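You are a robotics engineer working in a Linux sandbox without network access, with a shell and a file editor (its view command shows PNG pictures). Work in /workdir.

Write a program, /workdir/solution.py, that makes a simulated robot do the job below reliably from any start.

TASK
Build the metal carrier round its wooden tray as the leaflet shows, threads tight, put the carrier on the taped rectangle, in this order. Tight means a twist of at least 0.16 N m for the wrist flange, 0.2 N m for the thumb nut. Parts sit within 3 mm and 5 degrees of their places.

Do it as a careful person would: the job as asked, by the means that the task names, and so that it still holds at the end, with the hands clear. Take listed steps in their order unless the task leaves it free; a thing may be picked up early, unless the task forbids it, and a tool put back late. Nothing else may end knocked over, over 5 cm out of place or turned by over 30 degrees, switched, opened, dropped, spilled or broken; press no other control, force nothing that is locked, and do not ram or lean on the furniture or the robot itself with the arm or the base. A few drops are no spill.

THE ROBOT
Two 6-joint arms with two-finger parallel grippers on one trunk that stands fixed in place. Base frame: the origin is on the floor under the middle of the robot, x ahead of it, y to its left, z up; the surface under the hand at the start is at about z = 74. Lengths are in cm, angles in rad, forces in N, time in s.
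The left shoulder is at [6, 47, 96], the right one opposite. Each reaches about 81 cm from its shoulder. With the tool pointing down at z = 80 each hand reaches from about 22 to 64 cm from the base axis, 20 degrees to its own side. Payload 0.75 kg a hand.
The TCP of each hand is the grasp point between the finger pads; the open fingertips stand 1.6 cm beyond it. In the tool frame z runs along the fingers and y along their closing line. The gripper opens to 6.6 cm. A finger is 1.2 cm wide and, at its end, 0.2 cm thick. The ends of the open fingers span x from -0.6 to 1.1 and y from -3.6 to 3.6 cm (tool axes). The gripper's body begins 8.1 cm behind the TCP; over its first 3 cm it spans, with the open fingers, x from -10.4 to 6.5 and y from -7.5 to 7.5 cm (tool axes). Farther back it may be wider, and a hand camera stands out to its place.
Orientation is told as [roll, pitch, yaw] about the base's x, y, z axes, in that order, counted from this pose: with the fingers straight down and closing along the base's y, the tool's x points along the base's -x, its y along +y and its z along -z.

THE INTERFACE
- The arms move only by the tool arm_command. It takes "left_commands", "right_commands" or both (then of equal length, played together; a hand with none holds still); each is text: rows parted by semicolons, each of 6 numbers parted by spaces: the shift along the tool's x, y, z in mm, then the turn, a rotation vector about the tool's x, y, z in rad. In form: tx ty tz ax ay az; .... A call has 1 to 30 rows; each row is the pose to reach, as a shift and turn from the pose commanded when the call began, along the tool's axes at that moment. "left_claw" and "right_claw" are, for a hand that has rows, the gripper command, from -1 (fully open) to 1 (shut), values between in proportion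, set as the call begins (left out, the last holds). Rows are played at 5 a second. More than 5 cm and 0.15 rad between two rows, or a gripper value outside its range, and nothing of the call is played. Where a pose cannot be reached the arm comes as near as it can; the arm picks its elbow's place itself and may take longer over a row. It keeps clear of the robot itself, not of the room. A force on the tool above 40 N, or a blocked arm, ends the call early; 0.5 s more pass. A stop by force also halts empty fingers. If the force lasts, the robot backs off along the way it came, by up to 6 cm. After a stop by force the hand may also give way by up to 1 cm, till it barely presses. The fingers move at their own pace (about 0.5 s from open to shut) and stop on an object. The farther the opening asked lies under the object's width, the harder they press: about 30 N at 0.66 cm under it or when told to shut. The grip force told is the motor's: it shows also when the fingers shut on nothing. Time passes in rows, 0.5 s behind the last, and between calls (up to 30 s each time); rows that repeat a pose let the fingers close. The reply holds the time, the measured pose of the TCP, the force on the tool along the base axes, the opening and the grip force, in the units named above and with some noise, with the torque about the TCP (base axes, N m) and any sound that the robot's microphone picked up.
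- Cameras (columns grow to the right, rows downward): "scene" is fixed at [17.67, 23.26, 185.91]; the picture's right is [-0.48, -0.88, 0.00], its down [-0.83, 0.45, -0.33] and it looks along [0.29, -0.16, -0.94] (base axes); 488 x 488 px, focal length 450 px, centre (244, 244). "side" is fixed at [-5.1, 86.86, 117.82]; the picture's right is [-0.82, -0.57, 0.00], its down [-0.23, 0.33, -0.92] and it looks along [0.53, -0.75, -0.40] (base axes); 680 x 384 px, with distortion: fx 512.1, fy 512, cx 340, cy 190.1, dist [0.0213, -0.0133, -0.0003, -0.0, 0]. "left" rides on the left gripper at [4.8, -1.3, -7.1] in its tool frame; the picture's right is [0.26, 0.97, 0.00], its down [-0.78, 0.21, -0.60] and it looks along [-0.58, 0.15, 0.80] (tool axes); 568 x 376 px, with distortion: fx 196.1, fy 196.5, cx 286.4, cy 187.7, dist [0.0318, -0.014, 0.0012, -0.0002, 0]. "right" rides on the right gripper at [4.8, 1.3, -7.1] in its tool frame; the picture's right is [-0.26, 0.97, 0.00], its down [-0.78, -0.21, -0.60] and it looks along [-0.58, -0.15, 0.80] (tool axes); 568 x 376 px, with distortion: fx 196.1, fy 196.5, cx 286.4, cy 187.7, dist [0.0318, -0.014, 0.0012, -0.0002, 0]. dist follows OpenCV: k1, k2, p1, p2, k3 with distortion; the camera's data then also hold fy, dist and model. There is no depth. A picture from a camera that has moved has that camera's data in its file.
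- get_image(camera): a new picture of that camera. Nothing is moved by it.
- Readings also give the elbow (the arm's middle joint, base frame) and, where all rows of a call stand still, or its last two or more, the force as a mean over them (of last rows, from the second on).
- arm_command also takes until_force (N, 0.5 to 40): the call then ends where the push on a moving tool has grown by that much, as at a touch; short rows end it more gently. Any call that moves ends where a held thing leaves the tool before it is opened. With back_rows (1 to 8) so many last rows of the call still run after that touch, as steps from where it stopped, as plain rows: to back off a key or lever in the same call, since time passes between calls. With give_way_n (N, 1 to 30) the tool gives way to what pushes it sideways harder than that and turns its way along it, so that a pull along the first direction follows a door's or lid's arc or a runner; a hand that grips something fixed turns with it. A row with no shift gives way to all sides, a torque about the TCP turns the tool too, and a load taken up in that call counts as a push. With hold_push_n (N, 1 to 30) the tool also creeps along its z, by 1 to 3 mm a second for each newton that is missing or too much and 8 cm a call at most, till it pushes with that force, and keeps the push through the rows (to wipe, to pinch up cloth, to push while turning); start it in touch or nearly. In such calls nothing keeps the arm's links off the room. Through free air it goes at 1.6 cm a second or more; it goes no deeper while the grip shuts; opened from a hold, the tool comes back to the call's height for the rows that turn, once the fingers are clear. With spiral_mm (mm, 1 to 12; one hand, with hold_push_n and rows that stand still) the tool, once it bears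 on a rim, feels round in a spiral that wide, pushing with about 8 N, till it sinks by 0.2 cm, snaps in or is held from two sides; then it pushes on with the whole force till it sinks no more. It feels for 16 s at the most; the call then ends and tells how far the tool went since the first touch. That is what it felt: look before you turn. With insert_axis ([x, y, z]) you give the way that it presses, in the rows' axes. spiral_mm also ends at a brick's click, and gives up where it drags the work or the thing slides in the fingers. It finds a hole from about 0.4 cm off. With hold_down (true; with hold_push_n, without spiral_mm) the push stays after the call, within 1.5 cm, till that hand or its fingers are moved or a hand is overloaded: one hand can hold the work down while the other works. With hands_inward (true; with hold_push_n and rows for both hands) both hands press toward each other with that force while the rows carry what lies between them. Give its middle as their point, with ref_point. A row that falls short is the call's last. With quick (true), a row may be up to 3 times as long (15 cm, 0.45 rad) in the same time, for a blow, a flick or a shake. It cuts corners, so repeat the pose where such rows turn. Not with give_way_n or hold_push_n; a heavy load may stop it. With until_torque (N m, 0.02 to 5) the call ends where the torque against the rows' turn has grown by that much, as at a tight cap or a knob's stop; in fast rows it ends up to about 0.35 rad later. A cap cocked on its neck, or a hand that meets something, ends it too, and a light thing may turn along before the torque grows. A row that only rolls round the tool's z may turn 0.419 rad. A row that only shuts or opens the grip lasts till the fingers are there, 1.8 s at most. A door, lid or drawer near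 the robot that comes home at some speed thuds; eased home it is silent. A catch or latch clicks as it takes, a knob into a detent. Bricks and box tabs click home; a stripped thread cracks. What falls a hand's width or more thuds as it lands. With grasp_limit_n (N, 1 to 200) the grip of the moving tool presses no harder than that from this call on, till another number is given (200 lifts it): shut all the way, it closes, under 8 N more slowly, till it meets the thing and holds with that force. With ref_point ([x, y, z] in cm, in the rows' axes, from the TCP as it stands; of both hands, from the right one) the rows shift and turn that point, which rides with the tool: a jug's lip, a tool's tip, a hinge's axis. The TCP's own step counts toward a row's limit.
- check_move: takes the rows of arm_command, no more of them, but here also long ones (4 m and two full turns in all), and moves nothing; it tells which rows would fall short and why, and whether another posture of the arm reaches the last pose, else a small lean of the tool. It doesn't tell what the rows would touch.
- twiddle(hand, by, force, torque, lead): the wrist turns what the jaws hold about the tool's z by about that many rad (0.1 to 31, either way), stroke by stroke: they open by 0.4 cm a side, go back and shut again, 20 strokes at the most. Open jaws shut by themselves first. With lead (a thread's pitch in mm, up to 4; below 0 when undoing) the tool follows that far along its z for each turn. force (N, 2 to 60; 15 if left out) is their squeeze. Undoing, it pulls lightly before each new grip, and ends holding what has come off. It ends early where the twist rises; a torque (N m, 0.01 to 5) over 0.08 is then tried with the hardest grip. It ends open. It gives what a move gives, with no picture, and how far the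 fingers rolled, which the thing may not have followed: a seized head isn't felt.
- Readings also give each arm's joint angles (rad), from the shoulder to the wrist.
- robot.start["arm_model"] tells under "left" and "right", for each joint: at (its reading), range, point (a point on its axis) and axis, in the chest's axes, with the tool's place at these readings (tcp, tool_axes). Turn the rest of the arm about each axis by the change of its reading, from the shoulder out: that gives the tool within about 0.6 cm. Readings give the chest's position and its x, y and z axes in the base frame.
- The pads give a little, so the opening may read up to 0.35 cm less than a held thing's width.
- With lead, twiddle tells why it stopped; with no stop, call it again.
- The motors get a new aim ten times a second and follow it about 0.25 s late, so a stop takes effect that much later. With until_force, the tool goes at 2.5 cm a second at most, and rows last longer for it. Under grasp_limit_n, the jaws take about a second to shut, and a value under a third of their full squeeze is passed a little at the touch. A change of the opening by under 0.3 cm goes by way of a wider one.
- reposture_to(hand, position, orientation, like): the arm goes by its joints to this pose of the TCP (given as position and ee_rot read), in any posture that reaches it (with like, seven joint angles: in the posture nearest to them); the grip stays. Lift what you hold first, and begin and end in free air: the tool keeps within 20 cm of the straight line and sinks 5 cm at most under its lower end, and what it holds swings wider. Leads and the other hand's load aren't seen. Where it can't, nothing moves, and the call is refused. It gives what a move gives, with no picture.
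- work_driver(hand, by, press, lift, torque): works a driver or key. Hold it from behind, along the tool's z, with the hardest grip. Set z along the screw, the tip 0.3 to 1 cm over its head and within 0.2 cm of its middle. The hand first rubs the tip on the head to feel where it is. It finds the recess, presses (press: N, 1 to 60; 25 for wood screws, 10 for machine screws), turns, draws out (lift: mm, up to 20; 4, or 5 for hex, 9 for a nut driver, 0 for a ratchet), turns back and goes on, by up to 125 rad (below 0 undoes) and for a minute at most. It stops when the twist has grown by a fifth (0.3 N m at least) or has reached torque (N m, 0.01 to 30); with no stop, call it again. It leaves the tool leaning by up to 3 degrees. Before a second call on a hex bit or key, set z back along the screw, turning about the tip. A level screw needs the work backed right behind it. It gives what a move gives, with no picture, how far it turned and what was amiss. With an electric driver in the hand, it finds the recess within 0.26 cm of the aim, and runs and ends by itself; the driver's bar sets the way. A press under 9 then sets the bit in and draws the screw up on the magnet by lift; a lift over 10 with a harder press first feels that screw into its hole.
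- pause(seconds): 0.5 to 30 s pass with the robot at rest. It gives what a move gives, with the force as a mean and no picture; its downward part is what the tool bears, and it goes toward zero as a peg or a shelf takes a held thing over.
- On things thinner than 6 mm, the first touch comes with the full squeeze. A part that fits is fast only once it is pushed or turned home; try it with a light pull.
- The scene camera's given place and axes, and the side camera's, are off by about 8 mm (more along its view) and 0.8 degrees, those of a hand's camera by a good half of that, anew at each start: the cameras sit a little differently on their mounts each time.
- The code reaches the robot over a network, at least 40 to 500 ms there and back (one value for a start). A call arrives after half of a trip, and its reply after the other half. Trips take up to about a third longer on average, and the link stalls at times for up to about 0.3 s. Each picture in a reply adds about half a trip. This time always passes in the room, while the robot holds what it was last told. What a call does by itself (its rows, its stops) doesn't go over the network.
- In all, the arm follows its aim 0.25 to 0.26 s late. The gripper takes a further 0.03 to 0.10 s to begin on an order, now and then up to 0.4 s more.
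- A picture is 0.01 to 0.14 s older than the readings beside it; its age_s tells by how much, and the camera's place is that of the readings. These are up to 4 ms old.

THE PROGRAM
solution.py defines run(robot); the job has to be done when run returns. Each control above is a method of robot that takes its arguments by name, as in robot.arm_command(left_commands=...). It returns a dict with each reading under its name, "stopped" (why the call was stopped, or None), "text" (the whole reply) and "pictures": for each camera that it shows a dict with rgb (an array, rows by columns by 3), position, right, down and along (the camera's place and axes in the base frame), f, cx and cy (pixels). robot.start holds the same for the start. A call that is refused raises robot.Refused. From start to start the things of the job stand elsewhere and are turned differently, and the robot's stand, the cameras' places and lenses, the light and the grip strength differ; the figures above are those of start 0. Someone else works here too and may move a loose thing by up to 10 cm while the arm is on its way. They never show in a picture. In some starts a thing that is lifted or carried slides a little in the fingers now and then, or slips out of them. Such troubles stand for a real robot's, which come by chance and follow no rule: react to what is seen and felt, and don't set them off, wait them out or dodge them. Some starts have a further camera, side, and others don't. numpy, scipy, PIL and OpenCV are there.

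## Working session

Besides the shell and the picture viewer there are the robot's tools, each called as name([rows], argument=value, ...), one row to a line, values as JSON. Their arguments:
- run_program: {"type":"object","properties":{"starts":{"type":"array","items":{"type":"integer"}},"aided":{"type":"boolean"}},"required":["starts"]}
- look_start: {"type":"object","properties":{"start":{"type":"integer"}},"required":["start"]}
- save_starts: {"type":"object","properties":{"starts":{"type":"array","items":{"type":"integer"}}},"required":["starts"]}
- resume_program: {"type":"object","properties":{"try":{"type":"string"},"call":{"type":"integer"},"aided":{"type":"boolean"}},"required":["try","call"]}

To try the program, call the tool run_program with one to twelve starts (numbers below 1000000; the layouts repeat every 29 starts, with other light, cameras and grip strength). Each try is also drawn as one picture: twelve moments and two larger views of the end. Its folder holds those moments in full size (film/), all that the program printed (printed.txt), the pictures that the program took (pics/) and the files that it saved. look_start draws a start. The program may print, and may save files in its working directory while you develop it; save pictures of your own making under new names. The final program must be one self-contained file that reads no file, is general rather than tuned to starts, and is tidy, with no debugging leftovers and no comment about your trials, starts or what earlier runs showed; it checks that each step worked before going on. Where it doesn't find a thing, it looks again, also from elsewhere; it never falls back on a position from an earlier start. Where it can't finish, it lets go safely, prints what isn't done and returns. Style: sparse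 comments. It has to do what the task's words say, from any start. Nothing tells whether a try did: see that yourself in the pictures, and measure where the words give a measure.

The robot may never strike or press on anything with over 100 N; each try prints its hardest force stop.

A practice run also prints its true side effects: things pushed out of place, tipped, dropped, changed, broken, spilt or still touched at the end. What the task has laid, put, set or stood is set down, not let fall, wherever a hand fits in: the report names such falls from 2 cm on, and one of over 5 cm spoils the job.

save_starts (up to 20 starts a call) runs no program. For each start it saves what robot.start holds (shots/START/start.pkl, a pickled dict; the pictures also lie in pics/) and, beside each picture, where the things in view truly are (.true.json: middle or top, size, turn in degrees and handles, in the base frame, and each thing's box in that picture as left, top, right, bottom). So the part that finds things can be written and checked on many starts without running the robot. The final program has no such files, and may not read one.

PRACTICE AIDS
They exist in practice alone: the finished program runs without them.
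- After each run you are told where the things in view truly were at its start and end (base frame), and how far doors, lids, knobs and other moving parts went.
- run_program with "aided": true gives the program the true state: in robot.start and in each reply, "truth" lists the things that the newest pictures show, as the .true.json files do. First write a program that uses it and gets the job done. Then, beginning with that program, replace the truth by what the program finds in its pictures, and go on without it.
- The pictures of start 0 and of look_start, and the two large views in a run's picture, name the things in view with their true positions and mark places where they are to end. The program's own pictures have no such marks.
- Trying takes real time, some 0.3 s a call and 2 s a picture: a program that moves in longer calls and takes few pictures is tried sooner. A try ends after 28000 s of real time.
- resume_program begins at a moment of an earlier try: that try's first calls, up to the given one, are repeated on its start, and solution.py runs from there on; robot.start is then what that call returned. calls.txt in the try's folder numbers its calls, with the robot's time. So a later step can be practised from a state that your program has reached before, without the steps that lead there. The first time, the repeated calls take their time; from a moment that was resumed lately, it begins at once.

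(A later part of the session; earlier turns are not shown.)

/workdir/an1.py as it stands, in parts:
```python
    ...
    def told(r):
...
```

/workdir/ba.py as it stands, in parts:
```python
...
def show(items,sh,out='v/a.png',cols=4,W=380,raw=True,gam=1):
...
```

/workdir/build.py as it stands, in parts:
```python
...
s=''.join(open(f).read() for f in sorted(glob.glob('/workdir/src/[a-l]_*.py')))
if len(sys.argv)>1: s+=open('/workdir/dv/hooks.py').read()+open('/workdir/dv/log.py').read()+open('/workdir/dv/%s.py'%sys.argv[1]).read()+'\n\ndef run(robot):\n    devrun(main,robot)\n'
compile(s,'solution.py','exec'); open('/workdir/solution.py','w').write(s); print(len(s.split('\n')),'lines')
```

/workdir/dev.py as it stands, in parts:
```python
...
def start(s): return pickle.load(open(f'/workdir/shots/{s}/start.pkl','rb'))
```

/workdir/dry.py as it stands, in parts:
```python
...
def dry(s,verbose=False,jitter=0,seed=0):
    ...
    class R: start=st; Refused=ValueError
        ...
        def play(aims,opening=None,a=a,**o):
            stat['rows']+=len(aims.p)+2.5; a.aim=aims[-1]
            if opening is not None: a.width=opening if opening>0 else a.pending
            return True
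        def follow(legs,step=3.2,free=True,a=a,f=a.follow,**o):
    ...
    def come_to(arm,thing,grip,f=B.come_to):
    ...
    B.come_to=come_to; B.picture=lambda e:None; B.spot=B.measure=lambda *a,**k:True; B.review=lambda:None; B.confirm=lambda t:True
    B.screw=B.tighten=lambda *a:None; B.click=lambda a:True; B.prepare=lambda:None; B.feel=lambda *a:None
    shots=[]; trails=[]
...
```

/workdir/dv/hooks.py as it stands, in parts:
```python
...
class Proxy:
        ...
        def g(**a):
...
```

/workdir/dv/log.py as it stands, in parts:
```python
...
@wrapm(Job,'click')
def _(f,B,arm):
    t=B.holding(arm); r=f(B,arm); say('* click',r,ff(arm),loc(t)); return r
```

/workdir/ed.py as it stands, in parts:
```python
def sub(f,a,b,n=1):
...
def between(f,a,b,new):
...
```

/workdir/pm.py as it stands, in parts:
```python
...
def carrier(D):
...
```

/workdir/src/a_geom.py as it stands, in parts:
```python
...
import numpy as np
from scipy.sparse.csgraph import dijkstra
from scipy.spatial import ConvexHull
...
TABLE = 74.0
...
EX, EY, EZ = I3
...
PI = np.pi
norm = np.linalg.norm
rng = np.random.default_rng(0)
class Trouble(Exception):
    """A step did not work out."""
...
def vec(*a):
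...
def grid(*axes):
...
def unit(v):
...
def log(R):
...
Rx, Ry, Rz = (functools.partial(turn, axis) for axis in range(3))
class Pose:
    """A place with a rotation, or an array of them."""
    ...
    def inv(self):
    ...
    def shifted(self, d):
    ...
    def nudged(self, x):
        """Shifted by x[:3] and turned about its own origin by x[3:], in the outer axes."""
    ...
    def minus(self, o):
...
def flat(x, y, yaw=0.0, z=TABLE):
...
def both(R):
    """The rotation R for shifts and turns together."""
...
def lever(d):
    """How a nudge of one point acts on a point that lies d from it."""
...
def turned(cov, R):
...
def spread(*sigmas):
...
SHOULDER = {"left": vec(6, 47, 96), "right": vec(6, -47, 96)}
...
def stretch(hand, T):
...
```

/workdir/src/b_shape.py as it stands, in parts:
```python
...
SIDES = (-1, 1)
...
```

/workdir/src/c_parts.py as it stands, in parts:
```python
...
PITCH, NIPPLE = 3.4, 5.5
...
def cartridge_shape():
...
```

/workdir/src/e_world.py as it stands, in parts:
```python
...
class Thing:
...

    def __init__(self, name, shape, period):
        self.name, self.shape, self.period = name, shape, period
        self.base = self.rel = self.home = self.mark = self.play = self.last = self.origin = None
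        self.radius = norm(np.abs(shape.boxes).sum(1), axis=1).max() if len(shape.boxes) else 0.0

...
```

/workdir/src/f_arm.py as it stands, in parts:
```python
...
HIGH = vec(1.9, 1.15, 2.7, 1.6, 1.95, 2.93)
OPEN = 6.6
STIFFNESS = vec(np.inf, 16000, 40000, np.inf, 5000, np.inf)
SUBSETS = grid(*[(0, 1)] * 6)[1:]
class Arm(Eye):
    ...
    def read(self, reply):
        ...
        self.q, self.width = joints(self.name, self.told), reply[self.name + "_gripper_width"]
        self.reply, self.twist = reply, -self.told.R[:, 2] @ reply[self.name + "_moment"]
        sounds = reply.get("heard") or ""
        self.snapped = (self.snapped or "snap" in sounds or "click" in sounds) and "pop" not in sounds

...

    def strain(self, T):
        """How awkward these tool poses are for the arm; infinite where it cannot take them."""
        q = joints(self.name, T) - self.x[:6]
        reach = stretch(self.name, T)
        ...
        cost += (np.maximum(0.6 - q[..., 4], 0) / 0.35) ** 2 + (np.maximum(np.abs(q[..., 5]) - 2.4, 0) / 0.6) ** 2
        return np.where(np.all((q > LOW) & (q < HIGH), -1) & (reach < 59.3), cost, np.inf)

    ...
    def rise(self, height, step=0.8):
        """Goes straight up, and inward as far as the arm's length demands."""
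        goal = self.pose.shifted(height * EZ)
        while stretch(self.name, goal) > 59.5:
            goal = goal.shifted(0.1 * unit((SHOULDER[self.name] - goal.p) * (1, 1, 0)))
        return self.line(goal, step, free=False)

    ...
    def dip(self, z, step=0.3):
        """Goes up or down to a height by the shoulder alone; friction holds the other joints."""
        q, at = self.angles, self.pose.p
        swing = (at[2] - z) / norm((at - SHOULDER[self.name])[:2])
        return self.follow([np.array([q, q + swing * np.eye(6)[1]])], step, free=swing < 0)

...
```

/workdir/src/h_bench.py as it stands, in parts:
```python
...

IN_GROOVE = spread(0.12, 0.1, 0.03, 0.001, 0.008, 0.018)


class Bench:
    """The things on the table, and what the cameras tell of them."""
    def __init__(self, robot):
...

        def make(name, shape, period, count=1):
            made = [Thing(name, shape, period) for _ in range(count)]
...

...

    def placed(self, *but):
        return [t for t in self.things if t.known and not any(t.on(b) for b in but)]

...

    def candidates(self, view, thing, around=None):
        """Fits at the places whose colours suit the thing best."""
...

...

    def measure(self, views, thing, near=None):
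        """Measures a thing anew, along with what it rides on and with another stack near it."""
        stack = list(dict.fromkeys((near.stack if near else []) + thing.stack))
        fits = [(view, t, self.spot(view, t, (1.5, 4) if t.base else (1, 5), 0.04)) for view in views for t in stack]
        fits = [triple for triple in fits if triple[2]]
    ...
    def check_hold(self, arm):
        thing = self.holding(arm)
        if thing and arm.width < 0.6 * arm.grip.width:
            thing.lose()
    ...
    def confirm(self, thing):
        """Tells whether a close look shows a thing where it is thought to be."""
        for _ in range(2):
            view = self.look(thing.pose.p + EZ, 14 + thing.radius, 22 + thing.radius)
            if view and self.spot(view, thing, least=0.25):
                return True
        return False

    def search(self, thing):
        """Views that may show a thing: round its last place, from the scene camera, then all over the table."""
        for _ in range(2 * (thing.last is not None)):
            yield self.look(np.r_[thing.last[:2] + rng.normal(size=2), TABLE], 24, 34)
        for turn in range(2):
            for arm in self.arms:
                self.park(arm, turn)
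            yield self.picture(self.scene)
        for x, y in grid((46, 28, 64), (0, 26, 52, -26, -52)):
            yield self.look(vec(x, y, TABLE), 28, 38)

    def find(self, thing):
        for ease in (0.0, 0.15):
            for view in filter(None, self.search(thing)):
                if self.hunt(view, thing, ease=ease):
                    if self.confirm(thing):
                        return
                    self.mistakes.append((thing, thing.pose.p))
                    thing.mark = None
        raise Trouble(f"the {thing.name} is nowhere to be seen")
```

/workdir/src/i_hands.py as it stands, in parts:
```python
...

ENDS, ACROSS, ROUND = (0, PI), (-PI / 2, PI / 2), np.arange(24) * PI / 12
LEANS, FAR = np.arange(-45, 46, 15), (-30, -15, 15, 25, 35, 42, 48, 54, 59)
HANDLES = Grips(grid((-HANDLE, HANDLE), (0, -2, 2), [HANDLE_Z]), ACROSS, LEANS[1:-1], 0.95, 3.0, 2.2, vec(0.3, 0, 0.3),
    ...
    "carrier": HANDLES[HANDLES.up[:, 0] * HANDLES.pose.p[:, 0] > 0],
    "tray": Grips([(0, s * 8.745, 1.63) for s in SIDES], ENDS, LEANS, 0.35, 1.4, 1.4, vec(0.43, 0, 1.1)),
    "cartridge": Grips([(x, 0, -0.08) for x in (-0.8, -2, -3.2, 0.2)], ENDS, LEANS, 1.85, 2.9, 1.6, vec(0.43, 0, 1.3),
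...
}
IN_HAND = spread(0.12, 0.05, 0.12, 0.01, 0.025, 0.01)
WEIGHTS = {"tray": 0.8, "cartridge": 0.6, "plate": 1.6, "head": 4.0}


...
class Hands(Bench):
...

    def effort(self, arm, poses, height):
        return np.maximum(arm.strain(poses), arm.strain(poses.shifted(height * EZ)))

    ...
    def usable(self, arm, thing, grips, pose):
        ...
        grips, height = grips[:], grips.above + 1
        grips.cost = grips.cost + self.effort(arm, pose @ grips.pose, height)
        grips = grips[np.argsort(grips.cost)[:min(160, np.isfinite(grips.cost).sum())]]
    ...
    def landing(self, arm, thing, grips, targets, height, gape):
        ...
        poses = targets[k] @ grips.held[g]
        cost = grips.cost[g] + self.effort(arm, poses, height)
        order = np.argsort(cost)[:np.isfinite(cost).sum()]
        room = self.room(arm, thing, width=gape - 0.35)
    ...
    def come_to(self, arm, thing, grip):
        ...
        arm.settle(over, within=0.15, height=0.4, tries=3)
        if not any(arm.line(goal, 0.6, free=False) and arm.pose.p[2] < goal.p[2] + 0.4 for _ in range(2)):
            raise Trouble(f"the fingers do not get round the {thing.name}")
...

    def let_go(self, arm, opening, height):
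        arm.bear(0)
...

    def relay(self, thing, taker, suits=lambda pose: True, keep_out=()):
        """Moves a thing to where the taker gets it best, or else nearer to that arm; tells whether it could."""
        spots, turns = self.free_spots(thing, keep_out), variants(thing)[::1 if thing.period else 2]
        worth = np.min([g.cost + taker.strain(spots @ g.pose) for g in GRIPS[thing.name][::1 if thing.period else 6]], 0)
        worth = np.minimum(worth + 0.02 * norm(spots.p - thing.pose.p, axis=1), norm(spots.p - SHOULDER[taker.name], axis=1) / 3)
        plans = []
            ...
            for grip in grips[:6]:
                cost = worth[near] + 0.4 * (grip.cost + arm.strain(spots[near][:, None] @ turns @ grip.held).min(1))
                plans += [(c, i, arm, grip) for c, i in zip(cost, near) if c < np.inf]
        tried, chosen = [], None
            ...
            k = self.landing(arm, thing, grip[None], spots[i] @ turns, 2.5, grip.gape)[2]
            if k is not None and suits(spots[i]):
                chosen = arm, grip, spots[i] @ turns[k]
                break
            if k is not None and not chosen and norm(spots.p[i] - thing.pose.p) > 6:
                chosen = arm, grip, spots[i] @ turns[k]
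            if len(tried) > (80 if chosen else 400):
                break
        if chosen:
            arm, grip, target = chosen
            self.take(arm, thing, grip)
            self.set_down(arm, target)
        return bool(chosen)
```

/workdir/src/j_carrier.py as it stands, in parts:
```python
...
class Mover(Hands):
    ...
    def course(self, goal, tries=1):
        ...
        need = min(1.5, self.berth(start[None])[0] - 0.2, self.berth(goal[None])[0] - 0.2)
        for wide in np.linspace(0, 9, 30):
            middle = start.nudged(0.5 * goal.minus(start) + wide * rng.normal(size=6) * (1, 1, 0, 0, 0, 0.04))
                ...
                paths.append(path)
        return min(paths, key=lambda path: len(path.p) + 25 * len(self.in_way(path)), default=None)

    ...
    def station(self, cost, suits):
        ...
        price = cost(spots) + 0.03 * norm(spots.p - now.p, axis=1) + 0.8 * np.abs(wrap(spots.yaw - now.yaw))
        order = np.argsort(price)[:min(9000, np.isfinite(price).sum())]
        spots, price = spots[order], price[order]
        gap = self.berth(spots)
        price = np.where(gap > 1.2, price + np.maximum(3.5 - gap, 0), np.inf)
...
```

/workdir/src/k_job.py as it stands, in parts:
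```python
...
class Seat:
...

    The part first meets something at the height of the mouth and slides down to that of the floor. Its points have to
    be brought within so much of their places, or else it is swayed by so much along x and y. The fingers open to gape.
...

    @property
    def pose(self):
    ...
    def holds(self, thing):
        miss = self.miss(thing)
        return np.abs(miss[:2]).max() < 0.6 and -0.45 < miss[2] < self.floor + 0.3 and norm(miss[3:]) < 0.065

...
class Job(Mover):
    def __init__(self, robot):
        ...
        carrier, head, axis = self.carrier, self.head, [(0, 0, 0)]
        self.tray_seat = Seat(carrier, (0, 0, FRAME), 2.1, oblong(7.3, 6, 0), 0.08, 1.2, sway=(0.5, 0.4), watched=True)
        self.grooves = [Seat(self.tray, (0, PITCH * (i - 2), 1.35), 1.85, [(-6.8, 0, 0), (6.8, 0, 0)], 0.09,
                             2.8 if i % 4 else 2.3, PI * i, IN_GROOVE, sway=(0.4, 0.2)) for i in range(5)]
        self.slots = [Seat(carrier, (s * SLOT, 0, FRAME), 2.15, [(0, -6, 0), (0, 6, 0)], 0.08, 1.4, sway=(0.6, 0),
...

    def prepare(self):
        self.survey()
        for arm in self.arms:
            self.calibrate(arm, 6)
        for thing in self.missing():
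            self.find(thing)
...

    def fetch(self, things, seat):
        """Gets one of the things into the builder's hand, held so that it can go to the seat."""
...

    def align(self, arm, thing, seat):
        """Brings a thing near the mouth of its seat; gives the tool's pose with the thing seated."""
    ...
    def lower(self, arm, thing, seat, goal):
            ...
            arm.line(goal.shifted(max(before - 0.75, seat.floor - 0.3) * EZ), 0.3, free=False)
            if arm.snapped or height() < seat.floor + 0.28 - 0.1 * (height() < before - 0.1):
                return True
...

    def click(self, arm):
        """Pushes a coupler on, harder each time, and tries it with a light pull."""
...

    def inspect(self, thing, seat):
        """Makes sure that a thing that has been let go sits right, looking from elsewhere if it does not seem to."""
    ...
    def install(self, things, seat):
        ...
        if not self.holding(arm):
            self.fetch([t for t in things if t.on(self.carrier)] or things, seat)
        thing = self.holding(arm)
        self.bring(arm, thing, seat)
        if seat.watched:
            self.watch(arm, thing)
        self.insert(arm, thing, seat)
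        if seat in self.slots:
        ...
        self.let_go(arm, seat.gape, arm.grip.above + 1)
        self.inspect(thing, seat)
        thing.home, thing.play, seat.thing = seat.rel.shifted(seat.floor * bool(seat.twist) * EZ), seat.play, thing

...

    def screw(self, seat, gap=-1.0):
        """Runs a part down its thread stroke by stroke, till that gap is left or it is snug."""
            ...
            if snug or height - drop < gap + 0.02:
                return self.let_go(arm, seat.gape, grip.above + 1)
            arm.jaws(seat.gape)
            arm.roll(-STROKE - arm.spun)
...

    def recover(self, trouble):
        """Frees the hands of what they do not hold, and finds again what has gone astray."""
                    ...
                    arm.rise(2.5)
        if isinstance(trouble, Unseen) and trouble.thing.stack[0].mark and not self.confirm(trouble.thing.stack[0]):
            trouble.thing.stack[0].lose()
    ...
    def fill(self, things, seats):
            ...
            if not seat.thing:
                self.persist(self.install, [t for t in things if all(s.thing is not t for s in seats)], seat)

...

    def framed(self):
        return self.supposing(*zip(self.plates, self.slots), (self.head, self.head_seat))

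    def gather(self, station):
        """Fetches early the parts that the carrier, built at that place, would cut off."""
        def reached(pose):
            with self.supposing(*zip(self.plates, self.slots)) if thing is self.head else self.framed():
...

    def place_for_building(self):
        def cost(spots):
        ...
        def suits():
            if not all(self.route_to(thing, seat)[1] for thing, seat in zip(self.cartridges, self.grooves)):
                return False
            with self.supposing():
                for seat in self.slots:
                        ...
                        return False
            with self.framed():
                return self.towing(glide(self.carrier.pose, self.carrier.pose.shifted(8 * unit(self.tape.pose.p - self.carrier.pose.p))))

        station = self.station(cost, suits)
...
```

```bash
cd /workdir && cat ed.py && cat > p1.py <<'E'
from ed import *
a,e,f,h,i,j,k=('src/%s.py'%n for n in('a_geom','e_world','f_arm','h_bench','i_hands','j_carrier','k_job'))
sub(a,'''from scipy.sparse.csgraph''','''from scipy.optimize import linear_sum_assignment
from scipy.sparse.csgraph''')
# --- things
sub(e,'''    def __init__(self, name, shape, period):
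        self.name, self.shape, self.period = name, shape, period
        self.base = self.rel = self.home = self.mark = self.play = self.last = self.origin = None
''','''    def __init__(self, name, shape, period, weight):
        self.name, self.shape, self.period, self.weight = name, shape, period, weight
        self.base = self.rel = self.home = self.mark = self.play = self.last = self.origin = None
''')
# --- arm
sub(f,'''OPEN = 6.6
''','''OPEN, HEAVY, HEAVY_REACH = 6.6, 2.0, 64.0
''')
sub(f,'''        self.reply, self.twist = reply, -self.told.R[:, 2] @ reply[self.name + "_moment"]
''','''        self.reply, self.squeeze = reply, reply[self.name + "_finger_force"]
        self.twist = -self.told.R[:, 2] @ reply[self.name + "_moment"]
''')
sub(f,'''    def strain(self, T):
        """How awkward these tool poses are for the arm; infinite where it cannot take them."""
''','''    def radius(self, T):
        return norm((T.p - SHOULDER[self.name])[..., :2], axis=-1)

    def strain(self, T, load=0.0):
        """How awkward these tool poses are for the arm; infinite where it cannot take them."""
''')
sub(f,'''        return np.where(np.all((q > LOW)''','''        cost += (load > HEAVY) * (np.maximum(self.radius(T) + 4 - HEAVY_REACH, 0) / 2) ** 2
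        return np.where(np.all((q > LOW)''')
sub(f,'''        """Goes straight up, and inward as far as the arm's length demands."""''','''        """Goes straight up, and inward as far as the arm's length and strength demand."""''')
sub(f,'''        while stretch(self.name, goal) > 59.5:
''','''        while stretch(self.name, goal) > 59.5 or self.load > HEAVY and self.radius(goal) > HEAVY_REACH + 1:
''')
sub(f,'''        q, at = self.angles, self.pose.p
        swing = (at[2] - z) / norm((at - SHOULDER[self.name])[:2])
''','''        q, swing = self.angles, (self.pose.p[2] - z) / self.radius(self.pose)
''')
# --- bench
sub(h,'''IN_GROOVE = spread(0.12, 0.1, 0.03, 0.001, 0.008, 0.018)
''','''IN_GROOVE = spread(0.12, 0.1, 0.03, 0.001, 0.008, 0.018)
SLIDING, ASTRAY = spread(0.5, 0, 0.5, 0, 0.1, 0), spread(0.2, 0.2, 0.3, 0.03, 0.03, 0.03)
FALLEN = {"cartridge": spread(0.9, 0.2, 0.45, 0.001, 0.06, 0.05), "plate": spread(0.08, 1.2, 0.3, 0.02, 0.03, 0.02)}
''')
between(h,'''        def make(name''','''    def placed(''','''        def make(name, shape, period, count=1, weight=0.3):
            made = [Thing(name, shape, period, weight) for _ in range(count)]
            self.things += made
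            return made if count > 1 else made[0]

        self.leaflet = make("leaflet", leaflet_shape(), 2 * PI)
        self.tape = make("rectangle", tape_shape(), PI)
        self.carrier = make("carrier", carrier_shape(), 2 * PI)
        self.tray = make("tray", tray_shape(), PI, weight=0.8)
        self.pad = make("pad", pad_shape(), PI)
        self.rack = make("rack", rack_shape(), PI)
        self.head = make("head", head_shape(), PI, weight=4.0)
        self.flange = make("flange", flange_shape(), 0)
        self.nuts = make("nut", nut_shape(), 0, 2)
        self.couplers = make("coupler", coupler_shape(), 0, 2)
        self.cartridges = make("cartridge", cartridge_shape(), 2 * PI, 5, 0.6)
        self.plates = make("plate", plate_shape(), PI, 2, 1.6)
        for i, cartridge in enumerate(self.cartridges):
            cartridge.ride(self.pad, Pose((0, PITCH * (i - 2), 1.37)), IN_GROOVE)
        for side, plate in zip(SIDES, self.plates):
            plate.ride(self.rack, Pose((2.5 * side, 0, 1)), spread(0.05, 0.25, 0.03, 0.003, 0.02, 0.01))
        self.nooks = [(t.name, t.base, t.rel) for t in self.cartridges + self.plates]

''')
between(h,'''    def candidates(''','''    def measure(''','''    def candidates(self, view, thing):
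        """Fits at the places whose colours suit the thing best."""
        cam, lying = view.eye.camera(view.q)[0], thing in self.cartridges
        step = 0.5 if thing.period == 0 else 0.7 if lying else 1.3
        at = grid(np.arange(16, 100, step), np.arange(-85, 80, step), [TABLE + 0.5 + 0.5 * lying])
        at = at[view.inside(view.project(cam.inv(at)), -20 * (thing.period > 0)) & (cam.inv(at)[:, 2] > 5)]
        taken = boxes_of((t.shape, t.pose) for t in self.placed(thing))
        at = at[box_gaps(taken, at[:, None], 0) > 0.4] if len(at) else at
        if not len(at):
            return []
        maps = view.soften("colours", max(1, round(0.5 * step * view.f[0] / np.median(norm(at - cam.p, axis=1)))))
        yaws, z = np.arange(0, max(thing.period, 0.1) - 0.01, PI / 18), TABLE + 1.2 * lying
        scores = np.array([tint(view, thing.shape.spots, cam.inv @ flat(*at.T[:2], yaw, z), maps) for yaw in yaws]).ravel()
        tried = np.c_[np.tile(at[:, :2], (len(yaws), 1)), np.repeat(yaws, len(at))]
        best = np.argsort(-scores)[:3000]
        best = best[peaks(tried[best] * (1, 1, 8), scores[best], 3.0, 5 + 5 * lying)]
        cov = spread(0.8 * step, 0.8 * step, 0.01, 0.001, 0.001, 0.08 if thing.period else 0.001)
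        cov += lying * spread(0.4, 0.4, 0.5, 0.05, 0.05, 0)
        return [self.fit(view, thing, flat(*tried[i], z), cov, True) for i in best if scores[i] > 0.55]

    def nestled(self, view, thing):
        """Fits in the empty places that are made for such a thing, each with its base."""
        out, like = [], [t.pose.p for t in self.placed() if t.name == thing.name]
        for name, base, rel in self.nooks:
            if name == thing.name and base.known and all(norm(p - base.pose(rel.p)) > 1.5 for p in like):
                cov = turned(FALLEN.get(name, 4 * ASTRAY), base.pose.R)
                out += [(self.fit(view, thing, base.pose @ rel @ Pose(R=Rz(yaw)), cov), base)
                        for yaw in ENDS[:1 + (thing.period > PI)]]
        return out

    def hunt(self, view, thing, ease=0.0):
        """Looks for a thing all over a picture."""
        fits = self.nestled(view, thing) if thing.origin and view.eye is not self.scene else []
        if thing not in self.plates:
            fits += [(fit, self.pad if thing in self.cartridges else None) for fit in self.candidates(view, thing)]
        share, both_ways = (0.78, 1.6) if thing in self.cartridges else (0.65, 1.45 if thing.period else 1.75)
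        fits = [(f, base) for f, base in fits if f.part > 0.35 and f.share > share - ease
                and (base or f.share + f.tint > both_ways - ease)
                and all(norm(f.pose.p - p) > 2.5 for t, p in self.mistakes if t is thing)]
        if fits:
            fit, base = max(fits, key=lambda pair: pair[0].score)
            if base:
                thing.ride(base, base.pose.inv @ fit.pose, ASTRAY)
            else:
                thing.stand(fit.pose)
                self.record(view, thing.mark, fit)
        return bool(fits)

    def spot(self, view, thing, wide=(1, 5), least=0.15):
        """Fits a thing that should be about where it was, and moves it there; None where it does not show."""
        if thing.base is None:
            known = thing.mark.cov
            loose = spread(0.25, 0.25, 0.004, 0.0004, 0.0004, 0.02 if thing.period else 0.0002)
        else:
            known, loose = np.zeros((6, 6)), turned(thing.play, thing.base.pose.R)
        held, fit = thing.base in self.arms, None
        for k in wide:
            guess, cov, again = thing.pose, known + k * k * loose, k > wide[0]
            if again and held:
                swing = lever(thing.rel.p - thing.base.grip.pad)
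                guess, cov = guess.shifted(-0.6 * EZ), 2 * loose + turned(swing @ SLIDING @ swing.T, thing.base.pose.R)
            new = self.fit(view, thing, guess, cov)
            if new.part < max(least, 0.12 * again):
                break
            if new.share > (fit.share + 0.05 if fit else 0.55) and new.share + 0.4 * new.tint > 0.85 and new.off < 5:
                fit = new
                if again and held:
                    thing.home = thing.base.pose.inv @ fit.pose
                if not held:
                    break
        if fit is None:
            return None
        if thing.base is None:
            d = fit.pose.minus(thing.pose) * (1, 1, 0, 0, 0, thing.period > 0)
            if d @ np.linalg.solve(known + fit.doubt + spread(0.07, 0.07, 1, 1, 1, 0.006), d) > 25:
                thing.stand(fit.pose)
            self.record(view, thing.mark, fit)
            reconcile([thing], [view], [(view, thing, fit)])
        else:
            thing.put(fit.pose)
        return fit

''')
sub(h,'''(1.5, 4) if t.base else (1, 5), 0.04))''','''(1.5, 4) if t.base else (1, 5), 0.015))''')
sub(h,'''        if thing and arm.width < 0.6 * arm.grip.width:''','''        if thing and (arm.width < 0.6 * arm.grip.width or arm.squeeze < 3):''')
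between(h,'''    def search(''','''    def find(''','''    def search(self, thing):
        """Views that may show a thing: round its last places, from the scene camera, then all over the table."""
        for at in 2 * [at for at in (thing.last, thing.origin and thing.origin.p) if at is not None]:
            yield self.look(np.r_[at[:2] + rng.normal(size=2), TABLE], 24, 34)
        for turn in range(2):
            for arm in self.arms:
                self.park(arm, turn)
            yield self.picture(self.scene)
        for x, y in grid((46, 28, 64), (0, 26, 52, -26, -52)):
            yield self.look(vec(x, y, TABLE), 28, 38)

''')
between(h,'''    def find(''','''is nowhere to be seen''','''    def find(self, thing):
        for ease in (0.0, 0.15):
            for view in filter(None, self.search(thing)):
                if self.hunt(view, thing, ease):
                    again = self.confirm(thing)
                    if again and thing.base:
                        with contextlib.suppress(Unseen):
                            self.measure([view, again], thing)
                        thing.home = thing.rel
                    if again:
                        return
                    self.dismiss(thing)
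        raise Trouble(f"the {thing.name} ''')
sub(h,'''        """Tells whether a close look shows a thing where it is thought to be."""''','''        """A close view that shows a thing where it is thought to be, or None."""''')
sub(h,'''            if view and self.spot(view, thing, least=0.25):
                return True
        return False
''','''            if view and self.spot(view, thing, least=0.25):
                return view
        return None

    def dismiss(self, thing):
        """What was taken for the thing is something else."""
        self.mistakes.append((thing, thing.pose.p))
        thing.base = thing.mark = None
''')
# --- hands
sub(i,'''ENDS, ACROSS, ROUND = (0, PI), (-PI / 2, PI / 2), np.arange(24) * PI / 12
''','')
sub(h,'''IN_GROOVE =''','''ENDS, ACROSS, ROUND = (0, PI), (-PI / 2, PI / 2), np.arange(24) * PI / 12
IN_GROOVE =''')
sub(i,'''0.35, 1.4, 1.4, vec(0.43, 0, 1.1))''','''0.35, 1.25, 1.4, vec(0.43, 0, 1.1))''')
sub(i,'''WEIGHTS = {"tray": 0.8, "cartridge": 0.6, "plate": 1.6, "head": 4.0}
''','')
sub(i,'''    def effort(self, arm, poses, height):
        return np.maximum(arm.strain(poses), arm.strain(poses.shifted(height * EZ)))''','''    def effort(self, arm, thing, poses, height):
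        return np.maximum(arm.strain(poses, thing.weight), arm.strain(poses.shifted(height * EZ)))''')
sub(i,'''self.effort(arm, pose @''','''self.effort(arm, thing, pose @''')
sub(i,'''self.effort(arm, poses, height)
        order''','''self.effort(arm, thing, poses, height)
        order''')
between(i,'''        if not any(arm.line(goal, 0.6''','''    def let_go(''','''        done = arm.line(goal, 0.6, free=False)
        if done and arm.pose.p[2] > goal.p[2] + 0.3:
            done = arm.line(goal.shifted(max(goal.p[2] - arm.pose.p[2], -0.7) * EZ), 0.3, free=False)
        if not done or arm.pose.p[2] > goal.p[2] + 0.45:
            raise Trouble(f"the fingers do not get round the {thing.name}")
        arm.settle(goal, within=0.11, height=0.12 + grip.press, tries=4)
        if grip.press:
            arm.line(arm.pose.shifted(-grip.press * (1 + (thing.play is ASTRAY)) * EZ), 0.3, free=False)
            arm.rest()

    def grasp(self, arm, thing, grip):
        self.come_to(arm, thing, grip)
        gently = bool(grip.skew) and thing in self.plates
        shut = arm.jaws(0, 8 if gently else 5, grasp_limit_n=13 if gently else 200)
        if not shut or arm.squeeze < 5 or not -0.35 < arm.width - grip.width < 0.3 + 2 * abs(grip.skew) * gently:
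            self.let_go(arm, grip.gape, grip.above + 1)
            raise Trouble(f"the fingers miss the {thing.name}")
        arm.grip = grip

    def take(self, arm, thing, grip, lift=3.8):
        self.grasp(arm, thing, grip)
        thing.origin = thing.pose
        rel = grip.held.inv if grip.skew else arm.pose.inv @ thing.pose
        rel = rel.shifted(-rel(grip.held(grip.pad))[1] * EY)
        swing = lever(rel.p - grip.pad)
        thing.ride(arm, rel, swing @ IN_HAND @ swing.T * (1 if thing.period else 0.3))
        arm.bear(thing.weight)
        arm.rise(lift, 0.5)
        if grip.skew:
            arm.jaws(0, 4, grasp_limit_n=200)
        self.check_hold(arm)
        self.measure([self.picture(arm)], thing)

''')
sub(i,'''    def relay(self, thing, taker, suits=lambda pose: True, keep_out=()):
        """Moves a thing to where the taker gets it best, or else nearer to that arm; tells whether it could."""
''','''    def relay_plan(self, thing, taker, suits, keep_out=()):
        """Arm, grip and target that bring a thing to a place that suits, or else nearer to the taker; and if it suits."""
''')
sub(i,'''        worth = np.min([g.cost + taker.strain(spots @ g.pose) for g in GRIPS[thing.name][::1 if thing.period else 6]], 0)
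''','''        worth = np.min([g.cost + taker.strain(spots @ g.pose, thing.weight) for g in GRIPS[thing.name][::1 if thing.period else 6]], 0)
''')
sub(i,'''                cost = worth[near] + 0.4 * (grip.cost + arm.strain(spots[near][:, None] @ turns @ grip.held).min(1))
''','''                cost = arm.strain(spots[near][:, None] @ turns @ grip.held, thing.weight).min(1)
                cost = worth[near] + 0.4 * (grip.cost + cost)
''')
between(i,'''            if k is not None and suits(spots[i]):''','''        return bool(chosen)''','''            if k is not None and suits(spots[i]):
                return (arm, grip, spots[i] @ turns[k]), True
            if k is not None and not chosen and norm(spots.p[i] - thing.pose.p) > 6:
                chosen = arm, grip, spots[i] @ turns[k]
            if len(tried) > (80 if chosen else 400):
                break
        return chosen, False

    def relay(self, thing, taker, suits=lambda pose: True, keep_out=()):
        """Tells whether there was a way to move the thing."""
        chosen = self.relay_plan(thing, taker, suits, keep_out)[0]
        if chosen:
            arm, grip, target = chosen
            self.take(arm, thing, grip)
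            self.set_down(arm, target)
''')
# --- carrier
between(j,'''        for wide in np.linspace(0, 9, 30):''','''        return min(paths''','''        for wide in np.linspace(0, 1, 120):
            shares = 0.5 + wide * rng.uniform(-0.5, 0.5, 2).repeat(3)
            middle = start.nudged(shares * goal.minus(start) + 9 * wide * rng.normal(size=6) * (1, 1, 0, 0, 0, 0.02))
            path = glide(start, middle, goal)
            if self.berth(path).min() > need:
                paths.append(path)
            if len(paths) == tries:
                break
''')
sub(j,'''        order = np.argsort(price)[:min(9000, np.isfinite(price).sum())]
        spots, price = spots[order], price[order]
''','''        spots, price = spots[np.isfinite(price)], price[np.isfinite(price)]
''')
E
python p1.py; grep -n "def between" -A8 ed.py
```

```text
def sub(f,a,b,n=1):
    f='/workdir/'+f; s=open(f).read(); assert a in s,(f,a); assert n==0 or s.count(a)==1,('many',f,a); open(f,'w').write(s.replace(a,b))
def between(f,a,b,new):
    f='/workdir/'+f; s=open(f).read(); i=s.index(a); j=s.index(b,i+1) if b else len(s); open(f,'w').write(s[:i]+new+s[j:])
3:def between(f,a,b,new):
4-    f='/workdir/'+f; s=open(f).read(); i=s.index(a); j=s.index(b,i+1) if b else len(s); open(f,'w').write(s[:i]+new+s[j:])
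```

```bash
cd /workdir && cat > p2.py <<'E'
from ed import *
a,e,f,h,i,j,k=('src/%s.py'%n for n in('a_geom','e_world','f_arm','h_bench','i_hands','j_carrier','k_job'))
sub(i,'''            self.let_go(arm, grip.gape, grip.above + 1)
            raise Trouble(f"the fingers miss''','''            if thing.play is ASTRAY and arm.width < 0.15:
                self.dismiss(thing)
            self.let_go(arm, grip.gape, grip.above + 1)
            raise Trouble(f"the fingers miss''')
between(k,'''    The part first meets''','''    @property''','''    The part first meets something at the height of the mouth and slides down to that of the floor, which is seen to
    within slack. Its points have to be brought within so much of their places, or else it is swayed by so much along x
    and y. The other hand's camera watches from that try on. The fingers open to gape. A thread has to take that twist.
    """

    def __init__(self, base, at, mouth, points, within, gape, yaw=0.0, play=SEATED, floor=0.0, slack=0.3,
                 sway=(0.25, 0.25), watched=None, twist=0.0):
        self.base, self.rel, self.mouth, self.floor, self.slack = base, Pose(at, Rz(yaw)), mouth, floor, slack
        self.points, self.within, self.sway, self.gape = np.array(points, float), within, sway, gape
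        self.play, self.watched, self.twist, self.thing = play, watched, twist, None

''')
sub(k,'''        return np.abs(miss[:2]).max() < 0.6 and -0.45 < miss[2] < self.floor + 0.3 and norm(miss[3:]) < 0.065''',
'''        return np.abs(miss[:2]).max() < 0.6 and -0.6 < miss[2] < self.floor + self.slack and norm(miss[3:]) < 0.065''')
sub(k,'watched=True','watched=0',0)
sub(k,'IN_GROOVE, sway=(0.4, 0.2)) for i','IN_GROOVE, 0, 0.5, (0.4, 0.2), 1) for i')
sub(k,'''
    def prepare(self):''','''        self.seats = {"tray": [self.tray_seat], "cartridge": self.grooves, "plate": self.slots, "head": [self.head_seat],
                      "nut": self.rods, "flange": [self.stud], "coupler": self.nipples}
        self.nooks += [(name, s.base, s.rel.shifted(s.floor * EZ)) for name in self.seats for s in self.seats[name]]

    def prepare(self):''')
sub(k,'''                self.mistakes.append((thing, thing.pose.p))
                thing.mark = None
''','''                self.dismiss(thing)
''')
between(k,'''    def fetch(''','''    def align(''','''    def pairing(self, things, seats):
        """The things in the order of the seats that they go to most easily, and the cost of the hardest."""
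        costs = np.array([[min(self.route_to(t, seat)[0], 99) for t in things] for seat in seats])
        rows, columns = linear_sum_assignment(costs)
        return [things[i] for i in columns], costs[rows, columns].max()

    def handy(self, thing, seat):
        """A test of poses: whether the builder could easily take the thing from there to the seat."""
        return lambda pose: self.route_to(thing, seat, pose)[0] < 5.5

    def fetch(self, things, seat):
        """Gets one of the things into the builder's hand, held so that it can go to the seat."""
        if any(t.on(self.carrier) for t in things):
            things = [t for t in things if t.on(self.carrier)]
        elif seat in self.grooves:
            things = self.pairing(things, [s for s in self.grooves if not s.thing])[0][:1]
        for _ in range(4):
            cost, grip, thing = min(((*self.route_to(t, seat), t) for t in things), key=lambda plan: plan[0])
            if cost < (7 if thing.name in FETCHING else np.inf):
                return self.take(self.builder, thing, grip)
            movable = sorted((t for t in things if t.name in FETCHING), key=lambda t: norm(t.pose.p - seat.pose.p))
            if not any(self.relay(t, self.builder, self.handy(t, seat)) for t in movable):
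                break
        if not grip:
            raise Trouble(f"the {things[0].name} cannot be brought to its place")
        self.take(self.builder, thing, grip)

    def put_aside(self, arm):
        """Sets what the hand holds down on the table, as near as it can."""
        thing, grip = self.holding(arm), copy.copy(arm.grip)
        grip.held, spots = thing.rel.inv, self.free_spots(thing)
        spots = spots[np.argsort(norm(spots.p - thing.pose.p, axis=1))[:400]][:, None] @ variants(thing)
        spots = Pose(spots.p.reshape(-1, 3), spots.R.reshape(-1, 3, 3))
        k = self.landing(arm, thing, grip[None], spots, 2.5, grip.gape)[2]
        if k is None:
            raise Trouble(f"there is no place to put the {thing.name} down")
        self.set_down(arm, spots[k])

    def bring(self, arm, thing, seat):
        grip = copy.copy(arm.grip)
        grip.held, targets = thing.rel.inv, seat.pose @ variants(thing)
        k = self.landing(arm, thing, grip[None], targets, seat.mouth + 1.5, seat.gape)[2]
        if k is None:
            efforts = self.effort(arm, thing, targets @ thing.rel.inv, seat.mouth + 1.5)
            if efforts.min() == np.inf:
                self.put_aside(arm)
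                raise Trouble(f"the {thing.name} has to be taken anew")
            k = efforts.argmin()
        self.travel(arm, (targets[k] @ thing.rel.inv).shifted((seat.mouth + 2.3) * EZ))

    def watch(self, arm, thing):
        """Brings the other hand's camera to where it sees what this hand's own tells least."""
        def rate(sights):
            in_line = np.maximum(0.5 - np.abs(unit(sights) @ arm.pose.R[:, 1]), 0)
            return 50 * (unit(sights)[:, 2] - 0.6) ** 2 + (25 if upright else 8) * in_line + 0.3 * norm(sights, axis=1)

        upright, other = thing in self.plates, self.other(arm)
        other.jaws(OPEN, 2)
        self.witness = [other] * bool(self.approach(thing.pose.p + 3 * upright * EZ, 22, 38, [other], 1.0, rate))

    def sight(self, arm, thing, seat):
        """The tool's pose with the thing seated, by what the cameras show of both."""
        self.check_hold(arm)
        self.measure([self.picture(eye) for eye in self.witness + [arm]], thing, seat.base)
        return seat.nearest(thing, thing.pose) @ thing.rel.inv

''')
sub(k,'''height() < seat.floor + 0.28 - 0.1 * (height() < before - 0.1):''','''height() < seat.floor + seat.slack - 0.02 - 0.1 * (height() < before - 0.1):''')
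between(k,'''    def click(''','''    def inspect(''','''    def click(self, arm, seat):
        """Pushes a coupler on, harder each time; once it is heard to latch, the fingers open under a light push."""
        for force in (5, 8, 11):
            if not arm.snapped:
                arm.press(force)
        if arm.snapped:
            arm.press(1)
            arm.play(arm.aim.shifted(np.zeros((4, 3))), seat.gape)
            if not arm.snapped:
                arm.jaws(0, 4)
        return arm.snapped

    def aim(self, arm, thing, seat, offset):
        """Holds a thing right over the mouth of its seat; gives the tool's pose with the thing seated."""
        for _ in range(1 + 2 * len(self.witness)):
            goal, points = self.align(arm, thing, seat).shifted(offset), thing.rel(seat.points)
            before = arm.pose(points)
            arm.settle(goal.shifted((seat.mouth - 0.1) * EZ), points, seat.within, 0.2, 10, HOVER, 0.015)
            if np.abs(arm.pose(points) - before).max() < 0.25:
                break
        return goal

    def insert(self, arm, thing, seat):
        """Dips a thing into the mouth of its seat, again and again round it if need be, and lowers it."""
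        for i, offset in enumerate(SEARCH):
            if i == seat.watched:
                self.watch(arm, thing)
            arm.snapped = False
            goal = self.aim(arm, thing, seat, offset)
            arm.dip(goal.p[2] + seat.mouth - 0.6)
            if self.lower(arm, thing, seat, goal):
                if seat in self.nipples:
                    if self.click(arm, seat):
                        return thing.put(seat.nearest(thing, thing.pose))
                else:
                    self.sight(arm, thing, seat)
                    if seat.holds(thing):
                        return
            arm.rise(goal.p[2] + seat.mouth + HOVER + 0.2 - arm.pose.p[2], 0.5)
        raise Trouble(f"the {thing.name} does not go into its place")

''')
sub(k,'''            self.fetch([t for t in things if t.on(self.carrier)] or things, seat)
''','''            self.fetch(things, seat)
''')
sub(k,'''        if seat.watched:
            self.watch(arm, thing)
''','')
sub(k,'''        self.inspect(thing, seat)
        thing.home, thing.play''','''        if seat in self.nipples and not arm.snapped:
            raise Trouble("the coupler has come unlatched")
        self.inspect(thing, seat)
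        thing.home, thing.play''')
sub(k,'''    def screw(self''','''    def unhand(self, seat, grip):
        """Lets go of a screwed part; twisting the flange may have turned the whole carrier."""
        self.let_go(self.builder, seat.gape, grip.above + 1)
        if seat is self.stud:
            self.carrier.stand(self.carrier.pose, 0.4, 0.2)
            self.confirm(self.carrier)

    def screw(self''')
sub(k,'''                return self.let_go(arm, seat.gape, grip.above + 1)
''','''                return self.unhand(seat, grip)
''')
sub(k,'''        self.let_go(arm, seat.gape, grip.above + 1)
        raise Trouble(f"the {thing.name} does not run''','''        self.unhand(seat, grip)
        raise Trouble(f"the {thing.name} does not run''')
sub(k,'''        self.let_go(arm, seat.gape, grip.above + 1)
        return np.sort''','''        self.unhand(seat, grip)
        return np.sort''')
between(k,'''        if isinstance(trouble, Unseen)''','''        for thing in self.missing():''','''        if isinstance(trouble, Unseen):
            thing, root = trouble.thing, trouble.thing.stack[0]
            if thing.base in self.arms:
                thing.play = 2 * thing.play
            elif not self.confirm(root):
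                root.lose()
            elif thing is not root and not self.built(thing) and not self.confirm(thing):
                thing.origin = thing.pose
                thing.lose()
''')
sub(k,'''    def recover(self''','''    def built(self, thing):
        return any(seat.thing is thing for seat in self.seats.get(thing.name, ()))

    def recover(self''')
sub(k,'''[t for t in things if all(s.thing is not t for s in seats)]''','''[t for t in things if not self.built(t)]''')
between(k,'''        def reached(pose):''','''    def place_for_building''','''        def finished():
            early = [(self.head, self.head_seat)] * (thing is not self.head)
            return self.supposing(*zip(self.plates, self.slots), *early)

        def handy(pose):
            with finished():
                self.carrier.stand(station)
                return all(self.handy(thing, seat)(pose) for seat in self.seats[thing.name])

        def within_reach():
            with finished():
                self.carrier.stand(station)
                return self.relay_plan(thing, self.builder, self.handy(thing, self.seats[thing.name][0]))[1]

        for thing in self.loose():
            for _ in range(3):
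                if handy(thing.pose) or within_reach():
                    break
                if not self.relay(thing, self.builder, handy, self.swept(self.course(station, 12) or station[None])):
                    break

''')
sub(k,'''    def framed(self):
        return self.supposing(*zip(self.plates, self.slots), (self.head, self.head_seat))

''','')
sub(k,'''            with self.framed():
                return self.towing(glide(self.carrier.pose, self.carrier.pose.shifted(8 * unit(self.tape.pose.p - self.carrier.pose.p))))
''','''            here = self.carrier.pose
            with self.supposing(*zip(self.plates, self.slots), (self.head, self.head_seat)):
                if not self.towing(glide(here, here.shifted(8 * unit(self.tape.pose.p - here.p)))):
                    return False
            return self.pairing(self.cartridges, self.grooves)[1] < 30
''')
sub(k,'''            if not all(self.route_to(thing, seat)[1] for thing, seat in zip(self.cartridges, self.grooves)):
                return False
''','')
sub('dv/log.py','''def _(f,B,arm):
    t=B.holding(arm); r=f(B,arm);''','''def _(f,B,arm,seat):
    t=B.holding(arm); r=f(B,arm,seat);''')
sub('dry.py','B.click=lambda a:True','B.click=lambda a,s:setattr(a,"snapped",True) or True')
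sub('dry.py','''            if opening is not None: a.width=opening if opening>0 else a.pending
''','''            if opening is not None: a.width=opening if opening>0 else a.pending; a.squeeze=30*(opening==0)
''')
E
python p2.py; (time python dry.py) 2>&1 | sed -e 's/L:cart[^ ]* //g' > dry_all.txt; grep -v "R:carr[^ ]* |$\|L:carr[^ ]* |$" dry_all.txt | cut -c1-420; cut -c1-24 dry_all.txt | tr '\n' ';'
```

```text
2 cpu 10 t 607 maxs 58.4 | L:tray/15(0) | L:nut(0) L:carr/-15(1) | S2(41,23,-97) | L:plat(1) L:plat/15(2) | R:head/15(0) L:head/-15(0) | L:nut(0) R:nut/-15(0) L:nut(0) | L:flan/35(2) L:flan(0) | L:coup(0) !the coupler cannot be brought to its place FAIL the couplers Trouble('the coupler cannot be brought to its place')
5 cpu 43 t 36 maxs 56.5 | L:tray/45(1) | !there is no place to build the carrier FAIL room for building Trouble('there is no place to build the carrier')
13 cpu 17 t 38 maxs 54.7 | L:tray/30(1) | !there is no place to build the carrier FAIL room for building Trouble('there is no place to build the carrier')
15 cpu 28 t 861 maxs 58.8 | R:flan/15(0) R:nut/-30(1) R:carr/-15(1) | L:tray/-45(2) | R:head/15(0) R:head/30(1) R:head/45(5) L:flan(0) L:nut(0) R:nut/15(0) R:nut/15(0) R:nut/-30(1) R:carr/15(1) R:head/15(2) R:nut/35(1) L:nut/35(1) | S2(40,8,-139) | L:plat/-15(1) L:plat/-30(2) | L:head/48(19) L:head(0) | L:nut(0) L:nut(0) | L:flan(0) | L:coup(1) !the coupler cannot be brought to its place FAIL the couplers Trouble('th
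19 cpu 12 t 293 maxs 56.6 | L:flan/-15(0) L:nut/35(1) R:nut/-30(1) R:coup/-30(1) R:carr/15(1) | L:tray/30(1) | R:head/35(18) R:head(0) R:head(0) R:coup/42(2) !the carrier has no free way FAIL room for building Trouble('the carrier has no free way')
20 cpu 11 t 628 maxs 58.6 | L:tray/15(0) | L:nut(0) R:carr(1) | S2(41,18,-117) | L:plat/-15(1) L:plat/30(2) | R:head/-45(22) L:head/-15(1) | L:nut(0) R:nut/-15(0) L:nut(0) | L:flan/35(1) L:flan(0) | L:coup/25(0) L:coup(0) !the coupler cannot be brought to its place FAIL the couplers Trouble('the coupler cannot be brought to its place')
26 cpu 9 t 484 maxs 58.1 | L:tray/30(1) | L:coup(0) R:carr/15(1) | S2(36,13,-133) | L:plat(1) L:plat(1) | R:head(0) L:head/30(1) | R:nut/15(0) L:nut(0) !the nut cannot be brought to its place FAIL the thumb nuts Trouble('the nut cannot be brought to its place')

real	4m24.917s
user	7m50.274s
sys	0m5.062s
1 cpu 9 t 693 maxs 58.4 ;0 cpu 12 t 717 maxs 58.0;2 cpu 10 t 607 maxs 58.4;3 cpu 10 t 726 maxs 58.4;4 cpu 12 t 697 maxs 57.9;6 cpu 31 t 1014 maxs 58.;7 cpu 10 t 702 maxs 57.7;5 cpu 43 t 36 maxs 56.5 ;8 cpu 12 t 697 maxs 57.5;9 cpu 25 t 957 maxs 58.4;10 cpu 20 t 867 maxs 58.;12 cpu 11 t 730 maxs 57.;11 cpu 24 t 777 maxs 59.;14 cpu 12 t 685 maxs 57.;13 cpu 17 t 38 maxs 54.7;16 cpu 13 t 734 maxs 58.;15 cpu 28 t 861 maxs 58.;17 cpu 12 t 752 maxs 58.;18 cpu 11 t 690 maxs 57.;19 cpu 12 t 293 maxs 56.;20 cpu 11 t 628 maxs 58.;22 cpu 12 t 721 maxs 57.;21 cpu 28 t 936 maxs 58.;23 cpu 13 t 740 maxs 57.;25 cpu 12 t 626 maxs 57.;26 cpu 9 t 484 maxs 58.1;24 cpu 27 t 945 maxs 58.;27 cpu 13 t 715 maxs 56.;28 cpu 14 t 728 maxs 57.;;real	4m24.917s;user	7m50.274s;sys	0m5.062s;
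```

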